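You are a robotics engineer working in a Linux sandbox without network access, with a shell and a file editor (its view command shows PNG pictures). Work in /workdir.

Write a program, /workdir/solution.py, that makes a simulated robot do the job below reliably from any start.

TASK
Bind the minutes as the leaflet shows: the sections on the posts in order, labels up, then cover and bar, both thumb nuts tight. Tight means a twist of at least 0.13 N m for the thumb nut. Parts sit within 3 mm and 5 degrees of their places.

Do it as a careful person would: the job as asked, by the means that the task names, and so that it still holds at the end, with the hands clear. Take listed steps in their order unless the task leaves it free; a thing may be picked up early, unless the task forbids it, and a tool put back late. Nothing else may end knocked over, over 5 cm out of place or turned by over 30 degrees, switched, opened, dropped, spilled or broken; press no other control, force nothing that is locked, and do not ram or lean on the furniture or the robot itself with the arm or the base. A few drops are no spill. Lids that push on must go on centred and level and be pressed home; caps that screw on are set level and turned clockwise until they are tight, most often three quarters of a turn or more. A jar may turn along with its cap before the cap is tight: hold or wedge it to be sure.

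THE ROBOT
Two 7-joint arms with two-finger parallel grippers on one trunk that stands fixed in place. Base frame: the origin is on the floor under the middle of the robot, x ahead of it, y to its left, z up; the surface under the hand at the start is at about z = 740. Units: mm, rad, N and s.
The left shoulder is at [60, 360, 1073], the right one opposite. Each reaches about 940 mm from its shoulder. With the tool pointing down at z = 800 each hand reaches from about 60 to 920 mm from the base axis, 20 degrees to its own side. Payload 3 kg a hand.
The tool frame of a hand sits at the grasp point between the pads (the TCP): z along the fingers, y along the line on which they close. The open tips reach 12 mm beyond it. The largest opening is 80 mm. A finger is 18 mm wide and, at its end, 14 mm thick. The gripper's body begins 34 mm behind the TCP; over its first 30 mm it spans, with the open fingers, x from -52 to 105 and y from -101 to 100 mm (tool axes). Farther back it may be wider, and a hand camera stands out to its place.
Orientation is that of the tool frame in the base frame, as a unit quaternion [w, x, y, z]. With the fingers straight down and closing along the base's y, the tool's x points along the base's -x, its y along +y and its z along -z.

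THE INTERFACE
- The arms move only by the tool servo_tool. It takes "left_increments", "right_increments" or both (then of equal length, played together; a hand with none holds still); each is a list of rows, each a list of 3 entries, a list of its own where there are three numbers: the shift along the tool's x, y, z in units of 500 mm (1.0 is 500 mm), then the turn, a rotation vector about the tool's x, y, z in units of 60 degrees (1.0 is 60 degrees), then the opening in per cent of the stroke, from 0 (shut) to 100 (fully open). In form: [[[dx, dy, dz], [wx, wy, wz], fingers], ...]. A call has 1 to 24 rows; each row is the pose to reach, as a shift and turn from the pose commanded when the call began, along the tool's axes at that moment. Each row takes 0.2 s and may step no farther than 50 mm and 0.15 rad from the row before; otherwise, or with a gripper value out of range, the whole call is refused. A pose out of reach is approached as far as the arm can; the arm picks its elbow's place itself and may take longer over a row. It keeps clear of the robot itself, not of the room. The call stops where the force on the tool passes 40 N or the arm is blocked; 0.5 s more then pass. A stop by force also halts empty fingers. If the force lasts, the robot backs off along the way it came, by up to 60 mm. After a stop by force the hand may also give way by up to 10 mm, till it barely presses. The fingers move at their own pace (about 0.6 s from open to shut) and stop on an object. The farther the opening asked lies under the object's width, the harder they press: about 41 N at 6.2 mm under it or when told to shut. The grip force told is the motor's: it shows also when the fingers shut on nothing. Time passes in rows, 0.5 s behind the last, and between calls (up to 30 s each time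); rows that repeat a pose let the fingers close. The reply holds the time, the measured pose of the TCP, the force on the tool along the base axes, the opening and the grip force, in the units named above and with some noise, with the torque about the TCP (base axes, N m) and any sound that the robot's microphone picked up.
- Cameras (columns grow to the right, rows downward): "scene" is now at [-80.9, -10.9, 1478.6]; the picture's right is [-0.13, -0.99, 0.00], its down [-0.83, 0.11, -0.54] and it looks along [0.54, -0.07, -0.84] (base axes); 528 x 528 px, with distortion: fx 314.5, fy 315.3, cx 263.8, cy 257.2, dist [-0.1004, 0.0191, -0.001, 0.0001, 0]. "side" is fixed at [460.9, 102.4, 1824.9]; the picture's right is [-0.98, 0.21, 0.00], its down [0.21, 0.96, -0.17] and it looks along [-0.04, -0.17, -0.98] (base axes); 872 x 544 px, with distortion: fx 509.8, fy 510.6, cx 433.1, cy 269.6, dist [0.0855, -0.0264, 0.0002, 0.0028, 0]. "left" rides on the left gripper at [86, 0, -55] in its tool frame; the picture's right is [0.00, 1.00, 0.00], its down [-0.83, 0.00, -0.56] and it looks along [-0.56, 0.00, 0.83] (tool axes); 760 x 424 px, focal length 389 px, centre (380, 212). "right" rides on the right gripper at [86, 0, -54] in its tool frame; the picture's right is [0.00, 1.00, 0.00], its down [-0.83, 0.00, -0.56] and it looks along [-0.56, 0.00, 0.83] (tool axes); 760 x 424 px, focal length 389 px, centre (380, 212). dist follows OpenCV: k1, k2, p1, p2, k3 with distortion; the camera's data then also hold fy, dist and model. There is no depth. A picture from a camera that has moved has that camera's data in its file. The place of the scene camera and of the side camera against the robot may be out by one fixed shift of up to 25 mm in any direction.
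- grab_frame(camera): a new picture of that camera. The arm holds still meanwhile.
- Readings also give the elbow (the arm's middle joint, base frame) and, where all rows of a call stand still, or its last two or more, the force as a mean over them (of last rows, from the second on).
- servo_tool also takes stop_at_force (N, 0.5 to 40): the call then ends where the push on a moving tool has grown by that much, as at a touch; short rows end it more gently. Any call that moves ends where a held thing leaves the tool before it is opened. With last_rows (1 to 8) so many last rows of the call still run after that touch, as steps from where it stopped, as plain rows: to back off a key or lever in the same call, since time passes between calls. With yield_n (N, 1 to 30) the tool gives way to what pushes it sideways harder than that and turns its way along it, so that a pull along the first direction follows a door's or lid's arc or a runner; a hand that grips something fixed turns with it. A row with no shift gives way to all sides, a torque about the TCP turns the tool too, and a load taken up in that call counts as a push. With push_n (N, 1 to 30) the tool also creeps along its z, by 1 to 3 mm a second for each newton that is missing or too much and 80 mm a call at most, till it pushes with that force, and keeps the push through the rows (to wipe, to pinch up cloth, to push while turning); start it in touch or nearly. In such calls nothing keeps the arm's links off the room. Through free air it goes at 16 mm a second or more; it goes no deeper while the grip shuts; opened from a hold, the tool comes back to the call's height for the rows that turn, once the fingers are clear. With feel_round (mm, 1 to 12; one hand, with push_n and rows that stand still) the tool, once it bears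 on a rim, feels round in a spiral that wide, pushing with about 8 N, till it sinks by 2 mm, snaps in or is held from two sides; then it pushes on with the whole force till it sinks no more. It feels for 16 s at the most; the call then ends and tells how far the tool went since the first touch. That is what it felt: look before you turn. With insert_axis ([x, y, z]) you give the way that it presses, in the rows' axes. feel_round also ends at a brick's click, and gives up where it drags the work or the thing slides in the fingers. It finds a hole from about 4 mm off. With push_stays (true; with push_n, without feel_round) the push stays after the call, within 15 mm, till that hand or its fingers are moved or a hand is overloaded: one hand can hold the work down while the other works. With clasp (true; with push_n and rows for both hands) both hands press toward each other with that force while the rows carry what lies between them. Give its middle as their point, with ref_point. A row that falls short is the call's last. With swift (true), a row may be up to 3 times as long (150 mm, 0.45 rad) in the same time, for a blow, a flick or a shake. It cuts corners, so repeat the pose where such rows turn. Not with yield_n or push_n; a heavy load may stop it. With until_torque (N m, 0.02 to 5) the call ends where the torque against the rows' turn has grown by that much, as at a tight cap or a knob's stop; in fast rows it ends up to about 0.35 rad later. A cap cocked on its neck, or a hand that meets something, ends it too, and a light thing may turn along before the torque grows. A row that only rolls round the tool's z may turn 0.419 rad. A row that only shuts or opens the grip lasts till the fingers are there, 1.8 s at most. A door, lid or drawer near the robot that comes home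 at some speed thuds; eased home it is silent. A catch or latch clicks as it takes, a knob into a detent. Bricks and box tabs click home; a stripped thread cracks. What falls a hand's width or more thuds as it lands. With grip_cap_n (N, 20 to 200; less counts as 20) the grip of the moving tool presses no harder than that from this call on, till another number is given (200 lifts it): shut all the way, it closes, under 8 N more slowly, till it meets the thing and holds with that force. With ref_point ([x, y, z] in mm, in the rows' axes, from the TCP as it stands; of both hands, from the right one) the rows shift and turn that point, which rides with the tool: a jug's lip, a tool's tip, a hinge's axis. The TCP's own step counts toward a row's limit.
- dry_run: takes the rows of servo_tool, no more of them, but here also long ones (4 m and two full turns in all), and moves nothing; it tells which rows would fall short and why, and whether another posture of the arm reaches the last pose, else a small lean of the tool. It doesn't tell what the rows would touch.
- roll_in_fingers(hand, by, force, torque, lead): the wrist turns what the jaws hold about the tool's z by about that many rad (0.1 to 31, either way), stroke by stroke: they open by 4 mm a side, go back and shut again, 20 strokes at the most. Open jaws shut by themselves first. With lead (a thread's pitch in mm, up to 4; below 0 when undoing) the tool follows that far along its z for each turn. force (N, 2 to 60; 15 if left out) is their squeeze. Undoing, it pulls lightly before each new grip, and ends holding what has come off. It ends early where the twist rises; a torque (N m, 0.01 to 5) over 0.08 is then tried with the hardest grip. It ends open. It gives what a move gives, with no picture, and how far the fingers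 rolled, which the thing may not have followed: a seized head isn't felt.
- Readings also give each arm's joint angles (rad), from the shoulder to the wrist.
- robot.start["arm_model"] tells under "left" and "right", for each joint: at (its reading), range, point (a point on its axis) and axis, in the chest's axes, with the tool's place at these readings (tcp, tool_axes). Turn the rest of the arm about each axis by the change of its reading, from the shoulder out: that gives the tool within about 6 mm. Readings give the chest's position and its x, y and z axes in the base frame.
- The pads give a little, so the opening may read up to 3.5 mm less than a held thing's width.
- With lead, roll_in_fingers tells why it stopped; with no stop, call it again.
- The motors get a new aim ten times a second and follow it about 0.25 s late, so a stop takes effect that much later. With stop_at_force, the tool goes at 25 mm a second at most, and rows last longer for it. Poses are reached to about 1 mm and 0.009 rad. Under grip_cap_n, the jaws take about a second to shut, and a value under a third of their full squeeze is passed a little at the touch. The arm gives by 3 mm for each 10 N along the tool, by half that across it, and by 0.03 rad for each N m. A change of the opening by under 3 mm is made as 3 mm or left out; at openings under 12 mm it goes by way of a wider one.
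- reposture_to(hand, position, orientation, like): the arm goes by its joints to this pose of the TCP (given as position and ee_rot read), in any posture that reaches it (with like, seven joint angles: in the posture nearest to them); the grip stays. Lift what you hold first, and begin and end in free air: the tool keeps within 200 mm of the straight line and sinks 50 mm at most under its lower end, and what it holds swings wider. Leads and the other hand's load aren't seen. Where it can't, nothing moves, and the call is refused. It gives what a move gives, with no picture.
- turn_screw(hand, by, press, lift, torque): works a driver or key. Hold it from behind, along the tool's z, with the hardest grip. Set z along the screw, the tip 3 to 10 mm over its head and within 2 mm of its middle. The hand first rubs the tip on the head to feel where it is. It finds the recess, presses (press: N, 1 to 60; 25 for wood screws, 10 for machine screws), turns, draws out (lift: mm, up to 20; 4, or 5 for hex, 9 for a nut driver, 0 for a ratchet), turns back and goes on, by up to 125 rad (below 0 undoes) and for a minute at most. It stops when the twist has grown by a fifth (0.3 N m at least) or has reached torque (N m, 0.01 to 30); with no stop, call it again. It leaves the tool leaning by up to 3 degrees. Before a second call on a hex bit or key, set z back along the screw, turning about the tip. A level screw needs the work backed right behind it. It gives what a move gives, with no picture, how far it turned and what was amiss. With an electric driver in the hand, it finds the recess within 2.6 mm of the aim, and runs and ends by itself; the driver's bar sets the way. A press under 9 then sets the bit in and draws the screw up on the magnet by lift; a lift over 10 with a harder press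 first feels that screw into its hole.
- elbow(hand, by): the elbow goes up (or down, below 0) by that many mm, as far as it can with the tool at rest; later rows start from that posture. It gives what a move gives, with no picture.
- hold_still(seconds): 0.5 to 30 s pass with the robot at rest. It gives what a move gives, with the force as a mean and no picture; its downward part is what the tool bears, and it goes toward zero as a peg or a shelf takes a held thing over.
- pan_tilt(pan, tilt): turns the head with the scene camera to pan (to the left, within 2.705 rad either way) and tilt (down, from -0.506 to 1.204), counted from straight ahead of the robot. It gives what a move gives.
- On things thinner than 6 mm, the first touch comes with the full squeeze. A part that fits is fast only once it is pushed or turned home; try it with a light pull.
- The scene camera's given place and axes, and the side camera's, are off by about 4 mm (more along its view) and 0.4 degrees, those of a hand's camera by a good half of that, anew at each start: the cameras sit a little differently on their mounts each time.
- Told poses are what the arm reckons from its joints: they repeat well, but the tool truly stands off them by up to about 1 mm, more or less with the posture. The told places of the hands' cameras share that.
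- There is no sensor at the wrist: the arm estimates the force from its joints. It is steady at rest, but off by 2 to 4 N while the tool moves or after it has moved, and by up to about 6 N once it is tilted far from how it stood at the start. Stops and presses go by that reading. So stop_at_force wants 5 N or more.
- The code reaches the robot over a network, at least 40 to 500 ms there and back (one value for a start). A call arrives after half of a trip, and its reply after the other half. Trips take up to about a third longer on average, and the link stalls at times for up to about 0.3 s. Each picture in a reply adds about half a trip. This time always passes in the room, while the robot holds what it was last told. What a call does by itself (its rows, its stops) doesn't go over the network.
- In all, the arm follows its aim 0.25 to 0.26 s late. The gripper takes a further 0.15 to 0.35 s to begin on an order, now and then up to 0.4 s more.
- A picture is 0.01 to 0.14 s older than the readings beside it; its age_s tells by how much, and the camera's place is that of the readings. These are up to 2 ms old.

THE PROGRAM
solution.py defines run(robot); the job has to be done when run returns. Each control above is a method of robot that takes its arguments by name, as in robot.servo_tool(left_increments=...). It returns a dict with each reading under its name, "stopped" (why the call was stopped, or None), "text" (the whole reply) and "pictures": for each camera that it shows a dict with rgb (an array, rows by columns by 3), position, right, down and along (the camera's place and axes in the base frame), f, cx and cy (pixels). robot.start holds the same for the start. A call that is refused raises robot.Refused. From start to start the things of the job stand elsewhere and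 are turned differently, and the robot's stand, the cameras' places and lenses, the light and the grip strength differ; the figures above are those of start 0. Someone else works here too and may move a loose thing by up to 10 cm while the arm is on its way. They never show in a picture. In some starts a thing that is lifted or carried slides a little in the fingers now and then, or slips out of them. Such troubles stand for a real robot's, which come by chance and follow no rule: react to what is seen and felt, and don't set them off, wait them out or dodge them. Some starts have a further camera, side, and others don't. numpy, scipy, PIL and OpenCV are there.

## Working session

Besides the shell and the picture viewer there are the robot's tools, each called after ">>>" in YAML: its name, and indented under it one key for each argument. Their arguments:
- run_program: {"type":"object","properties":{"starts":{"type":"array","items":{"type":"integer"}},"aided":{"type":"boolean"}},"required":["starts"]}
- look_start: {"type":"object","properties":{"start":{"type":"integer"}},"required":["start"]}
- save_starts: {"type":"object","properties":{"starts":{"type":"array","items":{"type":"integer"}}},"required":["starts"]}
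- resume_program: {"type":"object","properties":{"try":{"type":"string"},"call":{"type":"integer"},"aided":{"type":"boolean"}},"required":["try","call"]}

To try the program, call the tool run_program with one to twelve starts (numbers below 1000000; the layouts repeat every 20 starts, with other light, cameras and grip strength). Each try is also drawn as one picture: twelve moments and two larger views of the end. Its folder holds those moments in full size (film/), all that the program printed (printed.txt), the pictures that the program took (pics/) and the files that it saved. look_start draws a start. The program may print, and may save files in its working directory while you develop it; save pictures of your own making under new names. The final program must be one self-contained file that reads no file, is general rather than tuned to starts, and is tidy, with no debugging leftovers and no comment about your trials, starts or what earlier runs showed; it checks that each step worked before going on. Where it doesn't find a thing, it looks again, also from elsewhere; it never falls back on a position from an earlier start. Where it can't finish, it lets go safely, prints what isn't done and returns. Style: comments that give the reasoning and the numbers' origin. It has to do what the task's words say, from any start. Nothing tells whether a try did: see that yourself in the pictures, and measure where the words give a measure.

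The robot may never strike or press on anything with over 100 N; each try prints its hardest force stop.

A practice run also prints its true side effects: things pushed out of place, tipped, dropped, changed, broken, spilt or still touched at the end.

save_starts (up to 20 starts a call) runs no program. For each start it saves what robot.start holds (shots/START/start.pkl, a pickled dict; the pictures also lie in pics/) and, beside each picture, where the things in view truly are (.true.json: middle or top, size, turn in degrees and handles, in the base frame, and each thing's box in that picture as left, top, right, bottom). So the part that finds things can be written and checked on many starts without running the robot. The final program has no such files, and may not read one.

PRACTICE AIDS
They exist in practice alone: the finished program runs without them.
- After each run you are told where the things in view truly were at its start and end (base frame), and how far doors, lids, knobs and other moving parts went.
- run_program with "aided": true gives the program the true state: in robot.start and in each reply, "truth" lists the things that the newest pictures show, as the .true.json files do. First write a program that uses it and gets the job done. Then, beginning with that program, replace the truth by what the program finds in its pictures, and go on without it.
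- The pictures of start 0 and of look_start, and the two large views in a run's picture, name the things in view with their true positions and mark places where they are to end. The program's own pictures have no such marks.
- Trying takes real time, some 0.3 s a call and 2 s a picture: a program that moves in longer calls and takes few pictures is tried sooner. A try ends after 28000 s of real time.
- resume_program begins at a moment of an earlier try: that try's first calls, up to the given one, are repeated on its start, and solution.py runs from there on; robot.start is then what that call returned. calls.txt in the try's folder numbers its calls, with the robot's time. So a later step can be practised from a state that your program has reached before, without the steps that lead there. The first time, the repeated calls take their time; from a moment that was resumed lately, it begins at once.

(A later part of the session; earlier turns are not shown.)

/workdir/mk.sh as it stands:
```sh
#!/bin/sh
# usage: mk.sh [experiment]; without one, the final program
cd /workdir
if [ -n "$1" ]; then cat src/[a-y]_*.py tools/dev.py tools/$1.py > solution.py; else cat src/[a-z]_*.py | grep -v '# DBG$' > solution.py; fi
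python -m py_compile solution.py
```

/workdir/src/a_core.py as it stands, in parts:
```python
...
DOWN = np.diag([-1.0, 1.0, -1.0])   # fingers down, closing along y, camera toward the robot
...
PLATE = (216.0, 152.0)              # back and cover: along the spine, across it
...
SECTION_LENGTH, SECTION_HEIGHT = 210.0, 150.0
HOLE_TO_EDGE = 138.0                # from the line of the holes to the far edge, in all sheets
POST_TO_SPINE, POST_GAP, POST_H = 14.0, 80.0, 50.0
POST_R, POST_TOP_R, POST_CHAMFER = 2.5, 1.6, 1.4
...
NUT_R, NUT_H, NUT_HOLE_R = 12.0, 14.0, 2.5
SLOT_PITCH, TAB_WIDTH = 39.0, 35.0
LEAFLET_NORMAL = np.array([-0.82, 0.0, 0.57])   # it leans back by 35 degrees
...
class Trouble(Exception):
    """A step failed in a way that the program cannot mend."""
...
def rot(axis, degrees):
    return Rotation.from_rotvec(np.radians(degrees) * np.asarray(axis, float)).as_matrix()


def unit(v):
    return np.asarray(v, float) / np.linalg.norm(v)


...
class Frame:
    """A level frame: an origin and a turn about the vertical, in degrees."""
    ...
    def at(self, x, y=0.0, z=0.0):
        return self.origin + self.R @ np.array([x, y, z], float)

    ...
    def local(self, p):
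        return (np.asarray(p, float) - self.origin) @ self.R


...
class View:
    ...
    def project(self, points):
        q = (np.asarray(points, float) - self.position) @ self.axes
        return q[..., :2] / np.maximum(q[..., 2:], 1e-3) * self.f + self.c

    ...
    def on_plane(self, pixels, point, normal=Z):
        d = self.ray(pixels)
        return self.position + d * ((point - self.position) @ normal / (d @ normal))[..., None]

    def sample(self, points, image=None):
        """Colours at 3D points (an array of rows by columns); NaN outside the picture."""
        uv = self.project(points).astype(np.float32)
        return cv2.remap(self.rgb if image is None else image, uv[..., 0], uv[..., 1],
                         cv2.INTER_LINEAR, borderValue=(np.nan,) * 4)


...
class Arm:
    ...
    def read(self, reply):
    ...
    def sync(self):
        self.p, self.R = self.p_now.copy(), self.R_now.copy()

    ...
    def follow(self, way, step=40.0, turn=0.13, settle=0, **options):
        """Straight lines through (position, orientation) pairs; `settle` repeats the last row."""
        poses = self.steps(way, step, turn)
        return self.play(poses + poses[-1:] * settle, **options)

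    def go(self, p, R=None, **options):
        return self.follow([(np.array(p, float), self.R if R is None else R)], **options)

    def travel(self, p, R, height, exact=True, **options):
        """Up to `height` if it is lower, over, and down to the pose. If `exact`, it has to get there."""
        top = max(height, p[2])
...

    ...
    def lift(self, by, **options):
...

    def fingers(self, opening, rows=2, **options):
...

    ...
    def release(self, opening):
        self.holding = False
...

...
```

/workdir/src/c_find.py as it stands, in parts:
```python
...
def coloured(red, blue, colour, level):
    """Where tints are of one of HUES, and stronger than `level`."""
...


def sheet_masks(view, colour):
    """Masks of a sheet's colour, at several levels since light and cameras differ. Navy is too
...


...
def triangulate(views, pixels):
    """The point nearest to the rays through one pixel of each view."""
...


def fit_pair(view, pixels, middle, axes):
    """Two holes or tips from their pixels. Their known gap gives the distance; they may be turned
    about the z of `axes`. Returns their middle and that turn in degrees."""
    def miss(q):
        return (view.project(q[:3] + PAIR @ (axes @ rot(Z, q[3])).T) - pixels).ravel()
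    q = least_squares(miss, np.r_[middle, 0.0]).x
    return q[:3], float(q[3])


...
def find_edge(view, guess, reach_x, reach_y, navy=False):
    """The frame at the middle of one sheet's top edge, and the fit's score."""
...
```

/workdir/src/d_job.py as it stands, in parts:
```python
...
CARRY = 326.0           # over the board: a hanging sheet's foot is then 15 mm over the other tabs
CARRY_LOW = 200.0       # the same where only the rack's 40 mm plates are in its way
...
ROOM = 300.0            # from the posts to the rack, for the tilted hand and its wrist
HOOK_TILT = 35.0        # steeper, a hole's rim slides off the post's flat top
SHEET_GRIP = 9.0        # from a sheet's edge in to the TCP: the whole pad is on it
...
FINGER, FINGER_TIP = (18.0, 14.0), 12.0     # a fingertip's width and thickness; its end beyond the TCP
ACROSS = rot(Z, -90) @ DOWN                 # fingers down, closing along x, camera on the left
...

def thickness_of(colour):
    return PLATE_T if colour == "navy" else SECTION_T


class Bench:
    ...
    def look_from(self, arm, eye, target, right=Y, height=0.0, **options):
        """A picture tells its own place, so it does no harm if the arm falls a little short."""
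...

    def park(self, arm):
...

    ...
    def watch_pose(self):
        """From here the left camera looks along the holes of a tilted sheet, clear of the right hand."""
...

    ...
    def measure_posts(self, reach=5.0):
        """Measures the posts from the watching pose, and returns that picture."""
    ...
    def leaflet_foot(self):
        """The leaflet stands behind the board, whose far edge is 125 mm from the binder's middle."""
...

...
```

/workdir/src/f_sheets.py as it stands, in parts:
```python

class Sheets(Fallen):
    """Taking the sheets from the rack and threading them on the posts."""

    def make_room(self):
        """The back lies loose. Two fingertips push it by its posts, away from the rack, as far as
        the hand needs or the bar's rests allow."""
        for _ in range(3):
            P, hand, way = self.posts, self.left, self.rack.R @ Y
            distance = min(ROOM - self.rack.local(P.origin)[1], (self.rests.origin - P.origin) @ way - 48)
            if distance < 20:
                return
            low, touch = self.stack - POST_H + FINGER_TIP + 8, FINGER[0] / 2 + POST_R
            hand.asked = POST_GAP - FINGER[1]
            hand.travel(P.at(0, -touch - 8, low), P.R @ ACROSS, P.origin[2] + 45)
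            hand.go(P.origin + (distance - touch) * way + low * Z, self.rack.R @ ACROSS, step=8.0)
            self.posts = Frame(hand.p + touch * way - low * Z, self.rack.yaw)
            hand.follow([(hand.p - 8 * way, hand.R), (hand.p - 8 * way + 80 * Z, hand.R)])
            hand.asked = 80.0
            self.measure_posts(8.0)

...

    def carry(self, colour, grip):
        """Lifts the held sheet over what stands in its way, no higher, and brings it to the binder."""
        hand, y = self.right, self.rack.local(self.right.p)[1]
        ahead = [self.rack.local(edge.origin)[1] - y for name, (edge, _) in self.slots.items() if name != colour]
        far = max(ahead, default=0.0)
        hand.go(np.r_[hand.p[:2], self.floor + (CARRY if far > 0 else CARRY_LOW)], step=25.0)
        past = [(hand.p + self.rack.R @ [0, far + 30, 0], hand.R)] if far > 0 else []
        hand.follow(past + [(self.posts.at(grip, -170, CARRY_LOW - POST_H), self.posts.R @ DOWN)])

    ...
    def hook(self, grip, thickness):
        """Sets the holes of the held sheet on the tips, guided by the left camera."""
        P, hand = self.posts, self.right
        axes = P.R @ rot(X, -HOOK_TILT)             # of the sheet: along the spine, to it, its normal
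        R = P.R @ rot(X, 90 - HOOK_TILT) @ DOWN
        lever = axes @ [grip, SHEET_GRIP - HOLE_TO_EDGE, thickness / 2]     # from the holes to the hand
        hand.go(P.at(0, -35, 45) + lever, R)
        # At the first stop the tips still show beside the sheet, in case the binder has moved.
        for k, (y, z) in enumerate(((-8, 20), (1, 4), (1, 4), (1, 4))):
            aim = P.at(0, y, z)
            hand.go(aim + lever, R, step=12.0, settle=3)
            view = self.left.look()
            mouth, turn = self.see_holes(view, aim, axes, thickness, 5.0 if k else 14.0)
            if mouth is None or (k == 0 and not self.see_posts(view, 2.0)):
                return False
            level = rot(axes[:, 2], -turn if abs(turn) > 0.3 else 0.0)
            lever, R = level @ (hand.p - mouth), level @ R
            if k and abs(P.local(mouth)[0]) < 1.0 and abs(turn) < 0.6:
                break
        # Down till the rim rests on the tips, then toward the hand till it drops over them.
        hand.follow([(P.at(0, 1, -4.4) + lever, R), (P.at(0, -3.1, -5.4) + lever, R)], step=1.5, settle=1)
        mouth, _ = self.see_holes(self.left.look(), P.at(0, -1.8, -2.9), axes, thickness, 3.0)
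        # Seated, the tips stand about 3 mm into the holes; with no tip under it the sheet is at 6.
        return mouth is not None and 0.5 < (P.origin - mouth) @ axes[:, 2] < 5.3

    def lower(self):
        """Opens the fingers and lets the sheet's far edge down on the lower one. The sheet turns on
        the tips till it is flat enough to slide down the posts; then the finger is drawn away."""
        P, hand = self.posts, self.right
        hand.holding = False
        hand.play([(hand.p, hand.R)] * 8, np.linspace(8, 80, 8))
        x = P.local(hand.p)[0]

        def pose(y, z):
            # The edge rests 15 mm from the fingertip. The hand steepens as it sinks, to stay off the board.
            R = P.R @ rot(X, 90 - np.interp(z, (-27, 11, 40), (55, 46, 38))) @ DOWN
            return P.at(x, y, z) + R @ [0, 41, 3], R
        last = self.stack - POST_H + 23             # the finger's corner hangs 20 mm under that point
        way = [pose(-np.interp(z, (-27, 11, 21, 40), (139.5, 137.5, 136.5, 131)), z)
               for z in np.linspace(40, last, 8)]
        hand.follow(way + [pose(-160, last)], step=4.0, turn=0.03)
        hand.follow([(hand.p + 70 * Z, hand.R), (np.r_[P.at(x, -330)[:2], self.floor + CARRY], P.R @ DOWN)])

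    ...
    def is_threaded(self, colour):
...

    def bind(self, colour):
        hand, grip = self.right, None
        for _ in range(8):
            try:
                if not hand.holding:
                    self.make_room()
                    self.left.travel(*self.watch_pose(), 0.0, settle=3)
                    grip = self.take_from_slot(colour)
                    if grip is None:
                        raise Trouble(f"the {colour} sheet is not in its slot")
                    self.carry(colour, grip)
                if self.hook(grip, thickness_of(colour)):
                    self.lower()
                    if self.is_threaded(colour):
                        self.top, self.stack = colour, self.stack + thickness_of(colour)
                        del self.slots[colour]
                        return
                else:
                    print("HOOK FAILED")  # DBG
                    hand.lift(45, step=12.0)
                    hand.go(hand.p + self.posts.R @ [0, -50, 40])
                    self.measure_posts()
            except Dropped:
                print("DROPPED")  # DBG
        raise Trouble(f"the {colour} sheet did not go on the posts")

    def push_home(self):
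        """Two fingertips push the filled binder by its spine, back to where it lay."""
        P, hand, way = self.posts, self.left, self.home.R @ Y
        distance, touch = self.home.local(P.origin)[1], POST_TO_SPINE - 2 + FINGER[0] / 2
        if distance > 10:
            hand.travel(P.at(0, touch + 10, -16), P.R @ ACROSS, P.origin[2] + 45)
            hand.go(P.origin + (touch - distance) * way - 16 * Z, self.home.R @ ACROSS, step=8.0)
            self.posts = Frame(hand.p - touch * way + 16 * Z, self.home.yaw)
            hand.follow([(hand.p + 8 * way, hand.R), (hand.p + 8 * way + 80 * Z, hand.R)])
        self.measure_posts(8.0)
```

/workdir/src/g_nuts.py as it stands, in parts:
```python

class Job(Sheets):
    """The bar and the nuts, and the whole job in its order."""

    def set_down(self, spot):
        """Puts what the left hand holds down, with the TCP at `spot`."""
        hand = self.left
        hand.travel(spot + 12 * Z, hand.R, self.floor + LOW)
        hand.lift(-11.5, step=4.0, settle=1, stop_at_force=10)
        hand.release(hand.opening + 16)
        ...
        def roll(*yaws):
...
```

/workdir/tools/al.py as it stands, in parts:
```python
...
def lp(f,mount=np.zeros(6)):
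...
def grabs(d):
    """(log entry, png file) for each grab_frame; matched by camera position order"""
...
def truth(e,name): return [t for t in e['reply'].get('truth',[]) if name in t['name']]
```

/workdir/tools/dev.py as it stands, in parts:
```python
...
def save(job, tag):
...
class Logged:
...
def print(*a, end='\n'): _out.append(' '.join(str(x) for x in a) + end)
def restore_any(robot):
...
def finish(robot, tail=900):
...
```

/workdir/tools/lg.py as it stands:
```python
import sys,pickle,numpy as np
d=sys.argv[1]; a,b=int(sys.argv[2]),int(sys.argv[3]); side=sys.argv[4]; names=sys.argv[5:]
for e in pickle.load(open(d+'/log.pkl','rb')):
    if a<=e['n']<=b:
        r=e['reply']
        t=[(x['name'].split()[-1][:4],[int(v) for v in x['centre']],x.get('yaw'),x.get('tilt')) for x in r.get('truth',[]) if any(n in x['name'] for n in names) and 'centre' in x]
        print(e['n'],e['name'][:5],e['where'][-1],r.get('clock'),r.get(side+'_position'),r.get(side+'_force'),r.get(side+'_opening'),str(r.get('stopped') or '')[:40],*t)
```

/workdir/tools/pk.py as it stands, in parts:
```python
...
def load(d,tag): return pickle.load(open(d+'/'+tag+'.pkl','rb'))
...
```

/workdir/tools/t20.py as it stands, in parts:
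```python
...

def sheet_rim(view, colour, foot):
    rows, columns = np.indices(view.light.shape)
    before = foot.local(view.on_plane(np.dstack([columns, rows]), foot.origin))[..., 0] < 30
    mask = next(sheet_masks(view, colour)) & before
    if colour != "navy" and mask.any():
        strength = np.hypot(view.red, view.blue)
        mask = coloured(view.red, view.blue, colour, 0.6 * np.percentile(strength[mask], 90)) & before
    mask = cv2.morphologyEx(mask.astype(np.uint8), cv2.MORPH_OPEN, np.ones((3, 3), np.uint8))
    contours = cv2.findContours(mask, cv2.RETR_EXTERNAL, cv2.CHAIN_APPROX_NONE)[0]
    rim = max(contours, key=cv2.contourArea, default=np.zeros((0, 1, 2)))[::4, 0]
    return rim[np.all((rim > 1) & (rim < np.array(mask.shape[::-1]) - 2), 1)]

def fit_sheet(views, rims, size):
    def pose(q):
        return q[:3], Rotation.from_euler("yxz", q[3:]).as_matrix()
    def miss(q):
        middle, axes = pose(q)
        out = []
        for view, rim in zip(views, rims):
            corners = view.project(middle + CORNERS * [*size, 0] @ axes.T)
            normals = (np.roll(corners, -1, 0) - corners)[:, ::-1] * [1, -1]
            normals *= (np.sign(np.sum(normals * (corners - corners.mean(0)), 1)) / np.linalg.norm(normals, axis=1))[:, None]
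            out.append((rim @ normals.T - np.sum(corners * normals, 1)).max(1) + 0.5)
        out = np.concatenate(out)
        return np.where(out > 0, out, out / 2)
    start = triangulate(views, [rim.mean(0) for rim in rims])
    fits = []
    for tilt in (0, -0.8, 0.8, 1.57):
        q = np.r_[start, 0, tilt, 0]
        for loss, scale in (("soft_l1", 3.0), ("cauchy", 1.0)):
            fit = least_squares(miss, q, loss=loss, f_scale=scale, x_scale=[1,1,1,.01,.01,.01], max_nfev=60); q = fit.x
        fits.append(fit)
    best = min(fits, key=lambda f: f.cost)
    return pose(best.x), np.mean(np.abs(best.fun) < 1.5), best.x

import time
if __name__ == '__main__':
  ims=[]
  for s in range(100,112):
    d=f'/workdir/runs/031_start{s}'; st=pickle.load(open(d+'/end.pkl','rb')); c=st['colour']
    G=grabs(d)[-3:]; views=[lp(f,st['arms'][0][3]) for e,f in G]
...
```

```bash
cd /workdir && sed -i 's/from_euler("yxz", q\[3:\])/from_euler("xyz", q[3:])/; s/np.r_\[start, 0, tilt, 0\]/np.r_[start, tilt, 0, 0]/' tools/t20.py && cat >> tools/t20.py <<'E'
E
cat > tools/t21.py <<'E'
__name__='x'
exec(open('/workdir/tools/t20.py').read())
ims=[]
for s in (100,101,102,103,104,106,110):
    d=f'/workdir/runs/031_start{s}'; st=pickle.load(open(d+'/end.pkl','rb')); c=st['colour']
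    G=grabs(d)[-3:]; views=[lp(f,st['arms'][0][3]) for e,f in G]
    home=Frame(*st['home'][1:]); foot=Frame(home.at(140,0,-POST_H),home.yaw)
    t=[x for e,f in G for x in truth(e,c if c!='navy' else 'cover')][0]
    rims=[sheet_rim(v,c,foot) for v in views]
    size=PLATE if c=='navy' else (210,150)
    (m,A),share,q=fit_sheet(views,rims,size)
    print(s,c,m-t['centre'],np.degrees(q[3:]),round(share,2),t['yaw'],t['tilt'])
    xs,ys=np.meshgrid(np.arange(-125,125.),np.arange(-95,95.))
    ims.append(np.nan_to_num(views[0].sample(m+np.dstack([xs,ys,0*xs])@A.T)).astype(np.uint8))
Image.fromarray(np.vstack([np.hstack(ims[:4]),np.hstack(ims[3:])])).save('/tmp/m.png')
E
python tools/t21.py
```

```text
100 blue [-0.19  5.78  1.23] [-9.71  5.14 -0.77] 0.94 -90.0 11
101 red [ 0.36  0.58 -7.07] [-91.41  -0.41   0.18] 0.54 -85.0 90
102 navy [ 0.62 -1.39 -2.8 ] [84.43 -0.26  0.44] 0.56 90.0 95
103 navy [ 3.1  -3.31 -1.81] [-90.62   0.18  -0.23] 0.58 -53.0 90
104 purple [-0.91  4.95  3.49] [ 0.85 -1.15  0.53] 0.9 -90.0 0
106 orange [2.39 6.77 2.44] [2.35 0.55 0.46] 0.93 -90.0 2
110 orange [ 1.12 -6.19  4.28] [-14.39   1.4    1.44] 0.87 92.0 165
```

View /tmp/m.png

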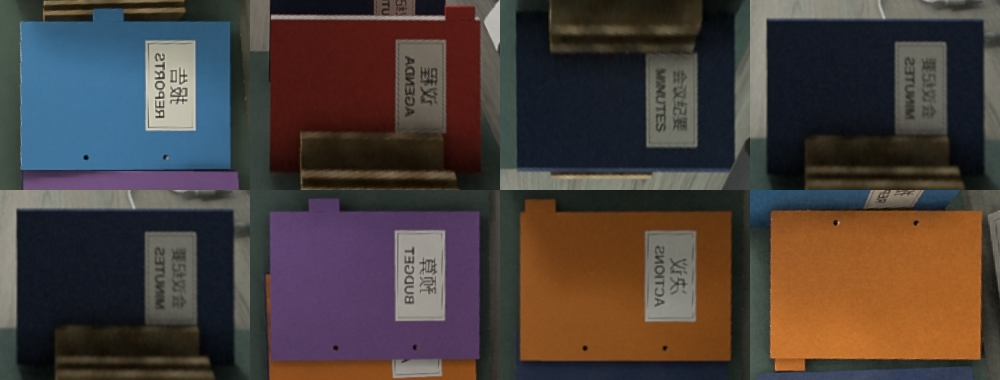

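```bash
cd /workdir && cp -r src src_bak_a && python - <<'E'
import re
p='src/c_find.py'; s=open(p).read()
new='''def sheet_rim(view, colour, foot):
    """Pixels round the largest patch of a sheet's colour, leaving out the leaflet behind `foot`."""
    rows, columns = np.indices(view.light.shape)
    before = foot.local(view.on_plane(np.dstack([columns, rows]), foot.origin))[..., 0] < 30
    mask = next(sheet_masks(view, colour)) & before
    if colour != "navy" and mask.any():
        level = 0.6 * np.percentile(np.hypot(view.red, view.blue)[mask], 90)
        mask = coloured(view.red, view.blue, colour, level) & before
    mask = cv2.morphologyEx(mask.astype(np.uint8), cv2.MORPH_OPEN, np.ones((3, 3), np.uint8))
    contours = cv2.findContours(mask, cv2.RETR_EXTERNAL, cv2.CHAIN_APPROX_NONE)[0]
    rim = max(contours, key=cv2.contourArea, default=np.zeros((0, 1, 2)))[::4, 0]
    return rim[np.all((rim > 1) & (rim < np.array(mask.shape[::-1]) - 2), 1)]


def fit_sheet(views, rims, size):
    """Lays a rectangle in space on a sheet's rims in several views. Returns its middle, its axes
    (z up), and the share of the rims that fits. Rim inside it counts less: that may be hidden."""
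    corners = np.array([[-1, -1, 0], [1, -1, 0], [1, 1, 0], [-1, 1, 0]]) * [*size, 0] / 2

    def miss(q):
        points, beyond = q[:3] + Rotation.from_euler("xyz", q[3:]).apply(corners), []
        for view, rim in zip(views, rims):
            at = view.project(points)
            normals = np.array([unit(side[::-1] * [1, -1]) for side in np.roll(at, -1, 0) - at])
            normals *= np.sign(np.sum(normals * (at - at.mean(0))))
            beyond.append((rim @ normals.T - np.sum(at * normals, 1)).max(1) + 0.5)
        beyond = np.concatenate(beyond)
        return np.where(beyond > 0, beyond, beyond / 2)

    def solve(q):
        for loss, scale in (("soft_l1", 3.0), ("cauchy", 1.0)):
            fit = least_squares(miss, q, loss=loss, f_scale=scale, x_scale=[1] * 3 + [0.01] * 3, max_nfev=60)
            q = fit.x
        return fit
    start = triangulate(views, [rim.mean(0) for rim in rims])
    fit = min((solve(np.r_[start, tilt, 0, 0]) for tilt in (0.0, -0.8, 0.8, 1.57)), key=lambda fit: fit.cost)
    axes = Rotation.from_euler("xyz", fit.x[3:]).as_matrix()
    x, z = axes[:, 0] * np.sign(axes[0, 0]), axes[:, 2] * np.sign(axes[2, 2])
    return fit.x[:3], np.column_stack([x, np.cross(z, x), z]), np.mean(np.abs(fit.fun) < 1.5)


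def shows_label(view, middle, axes):
    """Whether the white label shows on a sheet's upper face; it lies 20 to 70 mm from the middle."""
    xs, ys = np.meshgrid(np.arange(25.0, 66.0, 4), np.arange(-30.0, 31.0, 4))
    one, other = (view.sample(middle + np.dstack([x, ys, 0 * x]) @ axes.T, view.smooth).min(-1) for x in (xs, -xs))
    return np.median(one) > 1.5 * np.median(other)


def fit_pair('''
s=s.replace('def fit_pair(',new,1); open(p,'w').write(s)

p='src/f_sheets.py'; s=open(p).read()
a=s.index('    def make_room'); b=s.index('    def carry')
moved=s[a:b]; s=s[:a]+s[b:]
open(p,'w').write(s)
E
cat > src/e_fallen.py <<'E'


class Taking(Bench):
    """Getting hold of a sheet by its top edge: in the rack, or where it has fallen."""

    def shift_binder(self, room):
        """The back lies loose. Two fingertips push it by its posts till these stand `room` from
        the rack, or as near to that as the bar's rests allow."""
        for _ in range(3):
            P, hand, way = self.posts, self.left, self.rack.R @ Y
            distance = min(room - self.rack.local(P.origin)[1], (self.rests.origin - P.origin) @ way - 48)
            if abs(distance) < 20:
                return
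            side = np.sign(distance)
            low, touch = self.stack - POST_H + FINGER_TIP + 12, side * (FINGER[0] / 2 + POST_R)
            hand.asked = POST_GAP - FINGER[1]
            hand.travel(P.at(0, -touch - 8 * side, low), P.R @ ACROSS, P.origin[2] + 45)
            hand.go(P.origin + (distance - touch) * way + low * Z, self.rack.R @ ACROSS, step=8.0)
            self.posts = Frame(hand.p + touch * way - low * Z, self.rack.yaw)
            hand.follow([(hand.p - 8 * side * way, hand.R), (hand.p - 8 * side * way + 80 * Z, hand.R)])
            hand.asked = 80.0
            self.measure_posts(8.0)

    def pinch(self, at, upright, thickness):
        """Comes down over a sheet's edge with the TCP to the frame `at`, and shuts the fingers.
        A sheet that leans is first pushed till the TCP is at `upright`."""
        hand = self.right
        hand.asked = 22.0                       # the open fingers then fit between the neighbours
        hand.travel(at.at(0, 0, 44), at.R @ DOWN, self.floor + CARRY)
        if not hand.go(at.origin, step=15.0, settle=1):
            if np.linalg.norm(upright - at.origin) > 3:
                hand.go(upright, step=5.0, settle=1)
            if hand.grip(thickness):
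                return True
        hand.release(22.0)
        hand.lift(50)
        return False

    def beside_tab(self, colour):
        """The x on a sheet's top edge nearest to its middle where the fingers clear the tab."""
        tab, clear = self.slots[colour][1], (TAB_WIDTH + FINGER[0]) / 2 + 6
        return 0.0 if tab is None or abs(tab) > clear else tab - np.sign(tab or 1) * clear

    def see_edge(self, colour, guess):
        """The frame on a standing sheet's top edge, seen from straight above, or None."""
        self.right.asked = 80.0
        for x, reach_x, reach_y in ((-100, 0, 10), (-60, 110, 14)):
            view = self.look_from(self.right, guess.at(x, 0, 255), guess.at(5), guess.R @ Y, self.floor + CARRY)
            seen, score = find_edge(view, guess, reach_x, reach_y, colour == "navy")
            print("edge", guess.local(seen.origin).round(1), round(score, 2))  # DBG
            if score > 0.4:
                return seen
        return None

    def take_from_slot(self, colour):
        """Returns the grip, or None. A grip is the TCP's x along the top edge and its depth under it."""
        edge, x = self.see_edge(colour, self.slots[colour][0]), self.beside_tab(colour)
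        if edge is None:
            return None
        at = Frame(edge.at(x, 0, -SHEET_GRIP), edge.yaw)
        return (x, SHEET_GRIP) if self.pinch(at, at.origin, thickness_of(colour)) else None

    # ------------------------------------------------------------ after a slip

    def find_sheet(self, colour):
        """The middle of a loose sheet's upper face, its axes, and whether its label is up."""
        views, rims, rack = [], [], self.rack
        self.left.asked = 80.0
        for k, (eye, y, right) in enumerate((((0, 300, 260), 80, X), ((-60, 200, 430), 120, Y), ((-60, 20, 430), -40, Y),
                                             ((-60, -100, 430), -180, Y), ((0, 60, 400), -150, X))):
            view = self.look_from(self.left, rack.at(*eye), rack.at(0, y), rack.R @ right, self.floor + 260, settle=2)
            rim = sheet_rim(view, colour, self.leaflet_foot())
            if len(rim) > 60:
                views.append(view)
                rims.append(rim)
            if k >= 2 and len(views) >= 2:
                middle, axes, share = fit_sheet(views, rims, size_of(colour))
                print("sheet", len(views), rack.local(middle), axes[:, 0], axes[:, 2], round(share, 2))  # DBG
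                if share > (0.75 if k == 2 else 0.45):
                    return middle, axes, np.mean([shows_label(view, middle, axes) for view in views]) > 0.3
        raise Trouble(f"the {colour} sheet is not in sight")

    def take_leaning(self, colour, middle, axes):
        """Takes a sheet that stands in or by the rack. Where it leans on another, only its tab is free."""
        height, up = size_of(colour)[1], axes[:, 1] * np.sign(axes[2, 1])
        foot = middle - height / 2 * up
        foot[2] = self.floor if foot[2] < self.floor + 20 else foot[2]
        edge = Frame(foot + height * up, np.degrees(np.arctan2(axes[1, 0], axes[0, 0])))
        crowded = any(abs(edge.local(other.origin)[1]) < 28 for name, (other, _) in self.slots.items() if name != colour)
        if crowded:
            x, depth, thickness = self.slots[colour][1], -TAB_HEIGHT - 3, TAB_T
        else:
            edge = self.see_edge(colour, edge) or edge
            x, depth, thickness = self.beside_tab(colour), SHEET_GRIP, thickness_of(colour)
        # The open fingers stand astride the middle of the strip that they reach over.
        strip = (FINGER_TIP + depth - TAB_HEIGHT * crowded) / 2
        at = Frame(edge.at(x) - strip * up + (strip - depth) * Z, edge.yaw)
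        upright = edge.at(x) - height * up + (height - depth) * Z
        return (x, depth) if self.pinch(at, upright, thickness) else None

    def drag(self, spot, slope, goal):
        """Two fingertips press on a lying sheet at the frame `spot`, and take that to the frame `goal`."""
        hand = self.left
        hand.asked = 50.0
        hand.travel(spot.at(0, 0, FINGER_TIP + 10 + FINGER[0] / 2 * slope), spot.R @ ACROSS, self.floor + CARRY_LOW)
        hand.lift(-30, step=4.0, stop_at_force=5)
        hand.go(np.r_[goal.origin[:2], hand.p[2]], goal.R @ ACROSS, step=6.0, turn=0.05, push_n=6)
        hand.sync()
        hand.asked = 80.0
        hand.go(hand.p_now + 70 * Z)

    def tip_up(self, rim, outward, slope, gap, thickness):
        """One pad pushes a lying sheet till its foot is stopped, then turns it up about that foot;
        at 40 degrees the other finger shuts on it. `rim` is a point under the top edge, `gap` the
        free height there. The pad leans as far as that gap lets its tip get under the rim."""
        hand, side = self.right, np.cross(outward, Z)
        level = Frame(rim, np.degrees(np.arctan(side[1] / side[0]))).R @ DOWN

        def pose(rise, lean, depth, squeeze):
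            radial, R = rot(side, rise) @ outward, rot(side, -lean) @ level
            at = rim + SECTION_HEIGHT * (radial - rot(side, slope) @ outward) - squeeze * radial
            at += thickness * (np.sin(np.radians(rise)) - np.sin(np.radians(slope))) * outward
            return at + (depth - FINGER_TIP) * R[:, 2] - 40 * rot(side, -lean) @ outward, R
        lean = np.degrees(np.arcsin(min(gap / 2 / FINGER[1], 0.5)))
        depth = min((gap - FINGER[1] * np.sin(np.radians(lean))) / np.cos(np.radians(lean)), 10.0)
        hand.asked = 80.0
        start, R = pose(slope, lean, depth, 0)
        hand.travel(start + 8 * outward + 8 * Z, R, self.floor + CARRY_LOW, settle=2)
        hand.lift(-9, step=3.0, settle=2)
        print("down", hand.p_now - start, hand.force, lean, depth)  # DBG
        stopped = hand.go(hand.p - 45 * outward, step=2.0, stop_at_force=8)
        print("touch", stopped and stopped[:30], hand.p_now - start, hand.force)  # DBG
        rim = rim + ((hand.p_now - start) @ outward) * outward
        hand.follow([pose(slope + rise, np.interp(rise, (5, 22), (lean, 35)), np.interp(rise, (15, 40 - slope), (depth, 15)),
                          np.interp(rise, (15, 22), (1, 0))) for rise in (2, 5, 10, 15, 22, 40 - slope)], step=3.0, turn=0.03)
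        held = hand.grip(thickness)
        print("tipped", hand.opening, hand.force)  # DBG
        if not held:
            hand.release(80.0)
        hand.go(np.r_[(hand.p + 10 * outward)[:2], self.floor + CARRY_LOW], step=12.0)
        hand.go(hand.p, level)
        return held

    def take_fallen(self, colour):
        """Takes a sheet wherever it has fallen. Returns the grip, or None after a step toward it.
        A lying sheet needs a stop for its foot: the posts if its label is up, else the rack."""
        hand, thickness, (_, height) = self.right, thickness_of(colour), size_of(colour)
        hand.release(max(hand.opening, 22.0))
        self.park(hand)
        middle, axes, label_up = self.find_sheet(colour)
        print("label up", label_up)  # DBG
        if axes[2, 2] < 0.6:
            return self.take_leaning(colour, middle, axes)
        sheet = Frame(middle, np.degrees(np.arctan2(axes[1, 0], axes[0, 0])))
        on_posts = self.posts.local(middle)[1] > -height / 2 + 5
        if not on_posts:
            self.measure_posts()
        P = self.posts
        goal = Frame(P.at(0, height / 2 + 8 - RACK_STOP if not label_up else -height / 2 - POST_R - 3), P.yaw)
        x, y, _ = goal.local(middle)
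        print("off", x, y, sheet.yaw - goal.yaw)  # DBG
        if abs(x) > 15 or abs(y) > 10 or abs(sheet.yaw - goal.yaw) > 4:
            self.drag(sheet, abs(axes[2, 1]), goal)
            return None
        if not label_up and self.rack.local(P.origin)[1] > RACK_STOP + 25:
            self.shift_binder(RACK_STOP)
            return None
        x, outward = self.beside_tab(colour), sheet.R @ (-Y if label_up else Y)
        rim = sheet.at(x) + height / 2 * outward
        if label_up:                            # level on the stack, its top edge over the board
            slope, gap, rim[2] = 0.0, self.stack, self.floor + self.stack
        else:                                   # its foot on the board, its top edge over the stack
            rise = min(self.stack / (P.local(middle)[1] * -1 + height / 2 - HOLE_TO_EDGE), 0.5)
            slope, gap, rim[2] = np.degrees(np.arctan(rise)), height * np.sin(np.arctan(rise)) - self.stack, self.floor + height * np.sin(np.arctan(rise))
        self.left.travel(*self.watch_pose(), self.floor + CARRY_LOW) if label_up else self.park(self.left)
        if not self.tip_up(rim, outward, slope, gap, thickness):
            return None
        if not label_up:
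            hand.go(self.rack.at(x, 25, CARRY))
        return x, 15 - FINGER_TIP
E
python - <<'E'
p='/workdir/src/f_sheets.py'; s=open(p).read()
s=s.replace('class Sheets(Fallen):\n    """Taking the sheets from the rack and threading them on the posts."""','class Threading(Taking):\n    """Threading the sheets on the posts."""')
s=s.replace("self.posts.at(grip, -170, CARRY_LOW - POST_H)","self.posts.at(grip[0], -120, CARRY_LOW - POST_H)")
s=s.replace("lever = axes @ [grip, SHEET_GRIP - HOLE_TO_EDGE, thickness / 2]","lever = axes @ [grip[0], grip[1] - HOLE_TO_EDGE, thickness / 2]")
s=s.replace("def lower(self):","def lower(self, grip):")
s=s.replace("            return P.at(x, y, z) + R @ [0, 41, 3], R","            return P.at(x, y - TAB_HEIGHT * (grip[1] < 0), z) + R @ [0, 41, 3], R")
a=s.index("    def bind("); b=s.index("    def push_home")
s=s[:a]+'''    def bind(self, colour):
        hand, grip, fallen = self.right, None, False
        for _ in range(16):
            try:
                if not hand.holding:
                    grip = self.take_fallen(colour) if fallen else None
                    if fallen and grip is None:
                        continue
                    self.shift_binder(ROOM)
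                    self.left.travel(*self.watch_pose(), self.posts.origin[2] + 45, settle=3)
                    grip, fallen = grip or self.take_from_slot(colour), True
                    if grip is None:
                        continue
                    self.carry(colour, grip)
                if self.hook(grip, thickness_of(colour)):
                    self.lower(grip)
                    if self.is_threaded(colour):
                        self.top, self.stack = colour, self.stack + thickness_of(colour)
                        del self.slots[colour]
                        return
                else:
                    print("HOOK FAILED")  # DBG
                    hand.lift(45, step=12.0)
                    hand.go(hand.p + self.posts.R @ [0, -50, 40])
                    self.measure_posts()
            except Dropped:
                print("DROPPED")  # DBG
        raise Trouble(f"the {colour} sheet did not go on the posts")

'''+s[b:]
open(p,'w').write(s)
p='/workdir/src/g_nuts.py'; s=open(p).read(); s=s.replace('class Job(Sheets)','class Job(Threading)'); open(p,'w').write(s)
p='/workdir/src/d_job.py'; s=open(p).read()
s=s.replace("HOOK_TILT = 35.0 ","RACK_STOP = 235.0       # the same where a fallen sheet is to reach from the rack on to the stack\nHOOK_TILT = 35.0 ")
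s=s.replace('''def thickness_of(colour):''','''def size_of(colour):
    return PLATE if colour == "navy" else (SECTION_LENGTH, SECTION_HEIGHT)


def thickness_of(colour):''')
open(p,'w').write(s)
p='/workdir/src/a_core.py'; s=open(p).read()
s=s.replace("SLOT_PITCH, TAB_WIDTH = 39.0, 35.0","TAB_WIDTH, TAB_HEIGHT, TAB_T = 35.0, 11.0, 2.0\nSLOT_PITCH = 39.0")
open(p,'w').write(s)
E
sed -i 's/def bind(self, colour):/def bind(self, colour, fallen=False):/; s/hand, grip, fallen = self.right, None, False/hand, grip = self.right, None/' src/f_sheets.py
cat > tools/x10.py <<'E'
def run(robot):
    robot = Logged(robot); job = restore_any(robot)
    c = getattr(job, 'colour', None) or [c for c in ('orange', 'purple', 'blue', 'green', 'yellow', 'red', 'navy') if c in job.slots][0]
    try:
        job.right.holding = False
        job.bind(c, True); print('BOUND', c, robot.n)
    except Exception as e:
        print('FAILED at call', robot.n, traceback.format_exc()[-400:])
    finish(robot, 1800)
E
./mk.sh x10; for s in 100 101 102 103 104 105 106 107 108 109 110 111; do echo $s $(grep hold_still runs/031_start$s/calls.txt | tail -1); done
```

```text
100 83 135.6 s hold_still
101 154 249.1 s hold_still
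102 168 298.9 s hold_still
103 174 307.0 s hold_still
104 84 153.6 s hold_still
105 125 210.7 s hold_still
106 52 80.2 s hold_still
107 72 130.7 s hold_still
108 42 73.2 s hold_still
109 96 168.7 s hold_still
110 56 97.3 s hold_still
111 41 70.9 s hold_still
```

>>> resume_program:
  try: "031_start107"
  call: 72
  aided: true

```text
start 107: the program ran to its end; ended at 389 s after 117 calls; force stops 0; side effects: none; picture: runs/034_start107/film.png
truly, at the start (base frame, mm): orange section middle [608.0, -268.0, 829.0], turned 37.0 degrees; purple section middle [608.0, -385.0, 829.0], turned 36.0 degrees; blue section middle [608.0, -190.0, 829.0], turned 36.0 degrees; green section middle [608.0, -307.0, 829.0], turned 35.0 degrees; yellow section middle [608.0, -229.0, 829.0], turned 34.0 degrees; red section middle [608.0, -346.0, 829.0], turned 34.0 degrees; binder cover middle [608.0, -424.0, 825.0], turned -49.0 degrees; clamp bar middle [618.0, 160.0, 763.0], turned -90.0 degrees; thumb nut middle [689.0, 273.0, 756.0], turned 87.0 degrees; thumb nut middle [606.0, 212.0, 756.0], turned 91.0 degrees; binder back middle [623.0, -30.0, 774.0], turned -90.0 degrees; binder leaflet middle [897.0, -31.0, 873.0], turned -100.0 degrees; binding board middle [588.0, -50.0, 764.0], turned -90.0 degrees; white lead middle [694.0, -640.0, 743.0]
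truly, at the end (base frame, mm): orange section middle [624.0, 43.0, 755.0], turned -90.0 degrees; purple section middle [623.0, 44.0, 760.0], turned -90.0 degrees; blue section middle [608.0, -190.0, 829.0], turned 47.0 degrees; green section middle [608.0, -307.0, 829.0], turned 47.0 degrees; yellow section middle [608.0, -229.0, 829.0], turned 46.0 degrees; red section middle [608.0, -346.0, 829.0], turned 46.0 degrees; binder cover middle [608.0, -424.0, 825.0], turned -30.0 degrees; clamp bar middle [618.0, 160.0, 763.0], turned -90.0 degrees; thumb nut middle [689.0, 273.0, 756.0], turned 86.0 degrees; thumb nut middle [620.0, 259.0, 756.0], turned 91.0 degrees; binder back middle [623.0, 50.0, 774.0], turned -90.0 degrees; binding board middle [588.0, -50.0, 764.0], turned -90.0 degrees; binder leaflet middle [897.0, -31.0, 873.0], turned -100.0 degrees
osts [ 0.8 -0.3  0.2] -0.66 [0.69, 0.78]
sheet 3 [17.67 85.79 14.22] [ 1.    0.04 -0.01] [ 0.01 -0.11  0.99] 0.9
label up False
posts [0.2 0.3 0.3] 0.02 [0.69, 0.75]
off 2.838448518254862 3.3340580929424535 2.912439217694517
down [0.87 7.62 1.4 ] [-2.1 -2.8 10.9] 12.26306943361621 3.043042145619631
!! 47 tip_up stopped in row 5 (right hand): the force on the tool changed by as much as was asked; the  []
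touch stopped in row 5 (right hand): [0.77 5.42 1.4 ] [ 1.4 -0.3  2. ]
tipped 0.0 [2.8 0.6 2.7]
sheet 3 [18.4  84.99 14.48] [ 1.    0.04 -0.01] [ 0.01 -0.11  0.99] 0.9
label up False
posts [-0.1  0.4  0.2] 0.08 [0.69, 0.73]
off 3.460114892152155 2.3725992782248513 2.8210367818472246
down [-0.08  8.2   0.99] [-1.5 -1.8  8. ] 11.94186556224098 2.960948354124563
!! 68 tip_up stopped in row 7 (right hand): the force on the tool changed by as much as was asked; the  []
touch stopped in row 7 (right hand): [1.22 0.   1.29] [-0.7 -0.8  4.2]
tipped 0.0 [-0.7  0.1  0.9]
sheet 3 [18.4  82.07 14.29] [ 1.    0.03 -0.  ] [ 0.01 -0.11  0.99] 0.9
label up False
posts [0.1 0.  0.4] -0.01 [0.7, 0.73]
off 3.401247170768662 -0.1695470574227817 2.4982402000986923
down [-0.09  7.91  1.2 ] [-0.1 -2.4  7.3] 11.127232123346678 2.753601631062264
!! 90 tip_up stopped in row 9 (right hand): the force on the tool changed by as much as was asked; the  []
touch stopped in row 9 (right hand): [ 0.31 -2.39  1.2 ] [ 0.  -1.3  5. ]
tipped 4.9 [0.9 0.9 2.6]
posts [0.1 0.2 0.6] -0.41 [0.75, 0.71]
holes [ -3.9 -14.1  23.2] [-3.9 -6.1  3.2] 0.76 0.67 [0.6 0.4 0.1]
posts [ 0.2  0.2 -0.1] -0.29 [0.64, 0.62]
holes [0.1 0.7 4.6] [ 0.3 -0.   0.6] 0.06 0.61 [0.1 0.5 0.3]
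holes [-0.1 -0.7 -2.8] [0.1 1.4 0.1] 0.08 0.63 [0.6 3.4 2. ]
posts [-0.2  0.8  0.1] 0.17 [0.71, 0.76]
flat [0.26 0.33] 0.18 1.0
BOUND purple 117
```

```bash
cd /workdir && python - <<'E'
p='/workdir/src/e_fallen.py'; s=open(p).read()
s=s.replace('''        stopped = hand.go(hand.p - 45 * outward, step=2.0, stop_at_force=8)
''','''        over = max(hand.p_now[2] + 0.3 - start[2], 0.0) * Z     # just clear of what the fingertip has met
        hand.go(start + 8 * outward + over, settle=2)
        stopped = hand.go(hand.p - 45 * outward, step=2.0, stop_at_force=8)
''')
s=s.replace("rim = rim + ((hand.p_now - start) @ outward) * outward","rim = rim + over + ((hand.p_now - start) @ outward) * outward")
open(p,'w').write(s)
E
./mk.sh x10; python tools/lg.py runs/034_start107 40 52 right purple | cut -c1-220
```

```text
40 grab_ look_from None None None None  ('sect', [623, -95, 761], 92.0, 174)
41 servo look_from 207.5 [420.0, -429.5, 1119.4] [0.9, -0.3, 2.0] 22.9  ('sect', [623, -95, 761], 92.0, 174)
42 grab_ look_from None None None None  ('sect', [623, -95, 761], 92.0, 174)
43 servo park 212.7 [420.1, -429.4, 1119.5] [0.4, -0.2, 2.2] 22.9  ('sect', [623, -95, 761], 92.0, 174)
44 servo park 214.1 [420.1, -429.4, 1119.4] [-0.1, 0.1, 2.1] 22.9  ('sect', [623, -95, 761], 92.0, 174)
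45 servo tip_up 218.6 [623.1, -57.5, 786.1] [0.9, 1.2, 1.9] 79.9  ('sect', [623, -95, 761], 92.0, 174)
46 servo tip_up 220.4 [624.0, -57.1, 781.3] [-2.1, -2.8, 10.9] 78.8  ('sect', [623, -95, 760], 92.0, 174)
47 servo tip_up 222.1 [623.9, -59.3, 781.3] [1.4, -0.3, 2.0] 79.9 stopped in row 5 (right hand): the force ('sect', [624, -96, 760], 92.0, 174)
48 servo tip_up 227.6 [623.3, -65.9, 843.8] [2.1, 1.5, 2.1] 79.9  ('sect', [624, -96, 761], 92.0, 174)
49 servo tip_up 230.6 [624.6, -88.0, 865.0] [2.4, 0.8, 2.5] 79.9  ('sect', [624, -96, 761], 92.0, 174)
50 servo grip 232.9 [624.1, -87.9, 865.3] [2.8, 0.6, 2.7] 0.0  ('sect', [624, -96, 761], 92.0, 174)
51 servo release 235.1 [624.1, -87.9, 865.3] [2.7, 0.5, 2.7] 79.9  ('sect', [624, -96, 761], 92.0, 174)
52 servo tip_up 237.2 [623.4, -77.8, 948.0] [2.2, -0.2, 2.5] 79.9  ('sect', [624, -96, 761], 92.0, 174)
```

>>> resume_program:
  try: "028_start8"
  call: 45
  aided: true

```text
start 8: the program ran to its end; ended at 215 s after 74 calls; force stops 0; side effects: none; picture: runs/035_start8/film.png
truly, at the start (base frame, mm): orange section middle [608.0, -218.0, 829.0], turned 39.0 degrees; purple section middle [608.0, -335.0, 829.0], turned 38.0 degrees; blue section middle [608.0, -140.0, 829.0], turned 37.0 degrees; green section middle [608.0, -257.0, 829.0], turned 37.0 degrees; yellow section middle [608.0, -179.0, 829.0], turned 36.0 degrees; red section middle [608.0, -296.0, 829.0], turned 35.0 degrees; binder cover middle [608.0, -374.0, 825.0], turned -49.0 degrees; clamp bar middle [618.0, 210.0, 763.0], turned -90.0 degrees; thumb nut middle [561.0, 369.0, 756.0], turned -42.0 degrees; thumb nut middle [708.0, 307.0, 756.0], turned -145.0 degrees; binder back middle [623.0, 20.0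, 774.0], turned -90.0 degrees; binder leaflet middle [910.0, 56.0, 873.0], turned -97.0 degrees; binding board middle [588.0, 0.0, 764.0], turned -90.0 degrees
truly, at the end (base frame, mm): orange section middle [622.0, 97.0, 755.0], turned -91.0 degrees; purple section middle [608.0, -335.0, 829.0], turned 45.0 degrees; blue section middle [608.0, -140.0, 829.0], turned 44.0 degrees; green section middle [608.0, -257.0, 829.0], turned 44.0 degrees; yellow section middle [608.0, -179.0, 829.0], turned 43.0 degrees; red section middle [608.0, -296.0, 829.0], turned 43.0 degrees; binder cover middle [608.0, -374.0, 825.0], turned -39.0 degrees; clamp bar middle [618.0, 210.0, 763.0], turned -90.0 degrees; thumb nut middle [561.0, 369.0, 756.0], turned -43.0 degrees; thumb nut middle [708.0, 307.0, 756.0], turned -145.0 degrees; binder back middle [623.0, 103.0, 774.0], turned -91.0 degrees; binding board middle [588.0, 0.0, 764.0], turned -90.0 degrees; binder leaflet middle [910.0, 56.0, 873.0], turned -97.0 degrees
state (np.float64(0.6467055924481087), '/workdir/runs/028_start8/end.pkl')
sheet 3 [  7.26 158.86   9.07] [1.   0.01 0.  ] [-0.   -0.06  1.  ] 0.92
label up False
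posts [ 0.3 -0.   0.3] -0.08 [0.79, 0.85]
off -3.3125367138471407 11.45611088273065 0.9110705899116729
!! 13 drag stopped in row 5 (left hand): the force on the tool changed by as much as was asked; the c []
sheet 3 [  9.42 147.3    8.79] [ 1. -0.  0.] [-0.   -0.06  1.  ] 0.92
label up False
posts [-0.2  0.2 -0. ] -0.05 [0.82, 0.83]
off -0.8779391285044343 -0.31523444048448757 0.1397755519453786
posts [-0.1  0.8  0.1] 0.14 [0.81, 0.84]
sheet 3 [ 9.75 85.56 10.22] [ 1.   -0.01 -0.02] [ 0.02 -0.03  1.  ] 0.76
label up False
posts [ 0.  -0.2  0.1] 0.04 [0.81, 0.85]
off -0.08612442162305674 2.121303499880776 -0.04672009661438925
down [-1.38  8.3   1.24] [-1.7 -0.9  4.5] 4.458324569389328 1.0915781770227815
!! 47 tip_up stopped in row 10 (right hand): the force on the tool changed by as much as was asked; the []
touch stopped in row 10 (right hand) [-1.98 -5.5   1.64] [ 0.6  2.5 -0.8]
tipped 5.0 [0.6 1.4 0.4]
posts [-0.5 -0.7  0.5] 0.6 [0.84, 0.85]
holes [  1.8 -13.6  21.1] [ 1.8 -5.6  1.1] -0.67 0.71 [-0.1  2.7 -0.3]
posts [0.3 0.5 0.2] -0.09 [0.71, 0.83]
holes [-0.3  1.   3.6] [ 0.   0.4 -0.4] 0.03 0.68 [-0.6  4.1 -0.8]
holes [-0.7 -1.1 -3.1] [-0.4  1.1 -0.2] 0.01 0.64 [-0.4  5.   1.2]
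posts [-0.3  4.2 -0.3] -0.15 [0.7, 0.78]
flat [ 0.52 -0.58] 0.21 1.0
BOUND orange 74
```

```bash
cd /workdir && sed -i 's/return x, 15 - FINGER_TIP/return x, SHEET_GRIP/' src/e_fallen.py && cat > tools/x10.py <<'E'
def brief():
    keep = ('sheet', 'label', 'off', 'touch', 'tipped', 'HOOK', 'DROP', 'BOUND', 'FAIL', 'edge', 'Trouble', '  File', 'fell', 'NO ')
    L = ''.join(_out).split('\n')
    return '\n'.join(l.replace('stopped in row', '').replace('(right hand)', '') for l in L if l.startswith(keep) or 'Error' in l or 'Trouble' in l)
def run(robot):
    robot = Logged(robot); job = restore_any(robot)
    c = getattr(job, 'colour', None) or [c for c in ('orange', 'purple', 'blue', 'green', 'yellow', 'red', 'navy') if c in job.slots][0]
    try:
        job.right.holding = False
        job.bind(c, True); print('BOUND', c, robot.n)
    except Exception as e:
        print('FAILED at call', robot.n, traceback.format_exc()[-400:])
    finish(robot, 1); builtins.print(brief()[-1200:])
E
sed -i 's/print("off", x, y, sheet.yaw - goal.yaw)/print("off", np.round([x, y, sheet.yaw - goal.yaw], 1))/' src/e_fallen.py; ./mk.sh x10
```

```text
(no output)
```

>>> resume_program:
  try: "031_start105"
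  call: 125
  aided: true

```text
start 105: the program ran to its end; ended at 349 s after 72 calls; force stops 0; side effects: none; picture: runs/036_start105/film.png
truly, at the start (base frame, mm): orange section middle [558.0, -168.0, 829.0], turned 41.0 degrees; purple section middle [558.0, -285.0, 829.0], turned 40.0 degrees; blue section middle [558.0, -90.0, 829.0], turned 39.0 degrees; green section middle [558.0, -207.0, 829.0], turned 39.0 degrees; yellow section middle [558.0, -129.0, 829.0], turned 38.0 degrees; red section middle [558.0, -246.0, 829.0], turned 37.0 degrees; binder cover middle [558.0, -324.0, 825.0], turned -57.0 degrees; clamp bar middle [568.0, 260.0, 763.0], turned -90.0 degrees; thumb nut middle [589.0, 191.0, 756.0], turned -16.0 degrees; thumb nut middle [439.0, 163.0, 756.0], turned -99.0 degrees; white lead middle [644.0, -540.0, 743.0]; white plug middle [735.0, -504.0, 747.0], turned -90.0 degrees; binder back middle [573.0, 70.0, 774.0], turned -90.0 degrees; white plug middle [735.0, -576.0, 747.0], turned -90.0 degrees; binding board middle [538.0, 50.0, 764.0], turned -90.0 degrees; binder leaflet middle [858.0, -3.0, 873.0], turned -83.0 degrees
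truly, at the end (base frame, mm): orange section middle [574.0, 140.0, 755.0], turned -89.0 degrees; purple section middle [573.0, 140.0, 760.0], turned -89.0 degrees; blue section middle [573.0, 140.0, 765.0], turned -89.0 degrees; green section middle [573.0, 140.0, 770.0], turned -89.0 degrees; yellow section middle [558.0, -129.0, 829.0], turned 89.0 degrees; red section middle [558.0, -246.0, 829.0], turned 55.0 degrees; binder cover middle [558.0, -324.0, 825.0], turned 11.0 degrees; clamp bar middle [568.0, 260.0, 763.0], turned -90.0 degrees; thumb nut middle [568.0, 360.0, 756.0], turned -16.0 degrees; thumb nut middle [502.0, 359.0, 756.0], turned -99.0 degrees; binder back middle [573.0, 147.0, 774.0], turned -89.0 degrees; binding board middle [538.0, 50.0, 764.0], turned -90.0 degrees; binder leaflet middle [858.0, -3.0, 873.0], turned -83.0 degrees


sheet 3 [ 13.76 187.    25.58] [1.   0.01 0.03] [-0.03  0.    1.  ] 0.85
label up False
off [-4.4 34.8  0.2]
sheet 3 [ 17.93 153.26  24.53] [ 1.   -0.04 -0.02] [ 0.01 -0.21  0.98] 0.85
label up False
off [-0.3  1.2 -2.6]
sheet 3 [20.74 85.16 24.6 ] [ 1.   -0.   -0.02] [ 0.02 -0.2   0.98] 0.89
label up False
off [ 1.   1.1 -0.9]
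touch  14  [ -2.54 -10.01   2.17] [-0.4  0.4 -1.6]
tipped 4.8 [-2.8  3.2 -1.8]
BOUND green 72
```

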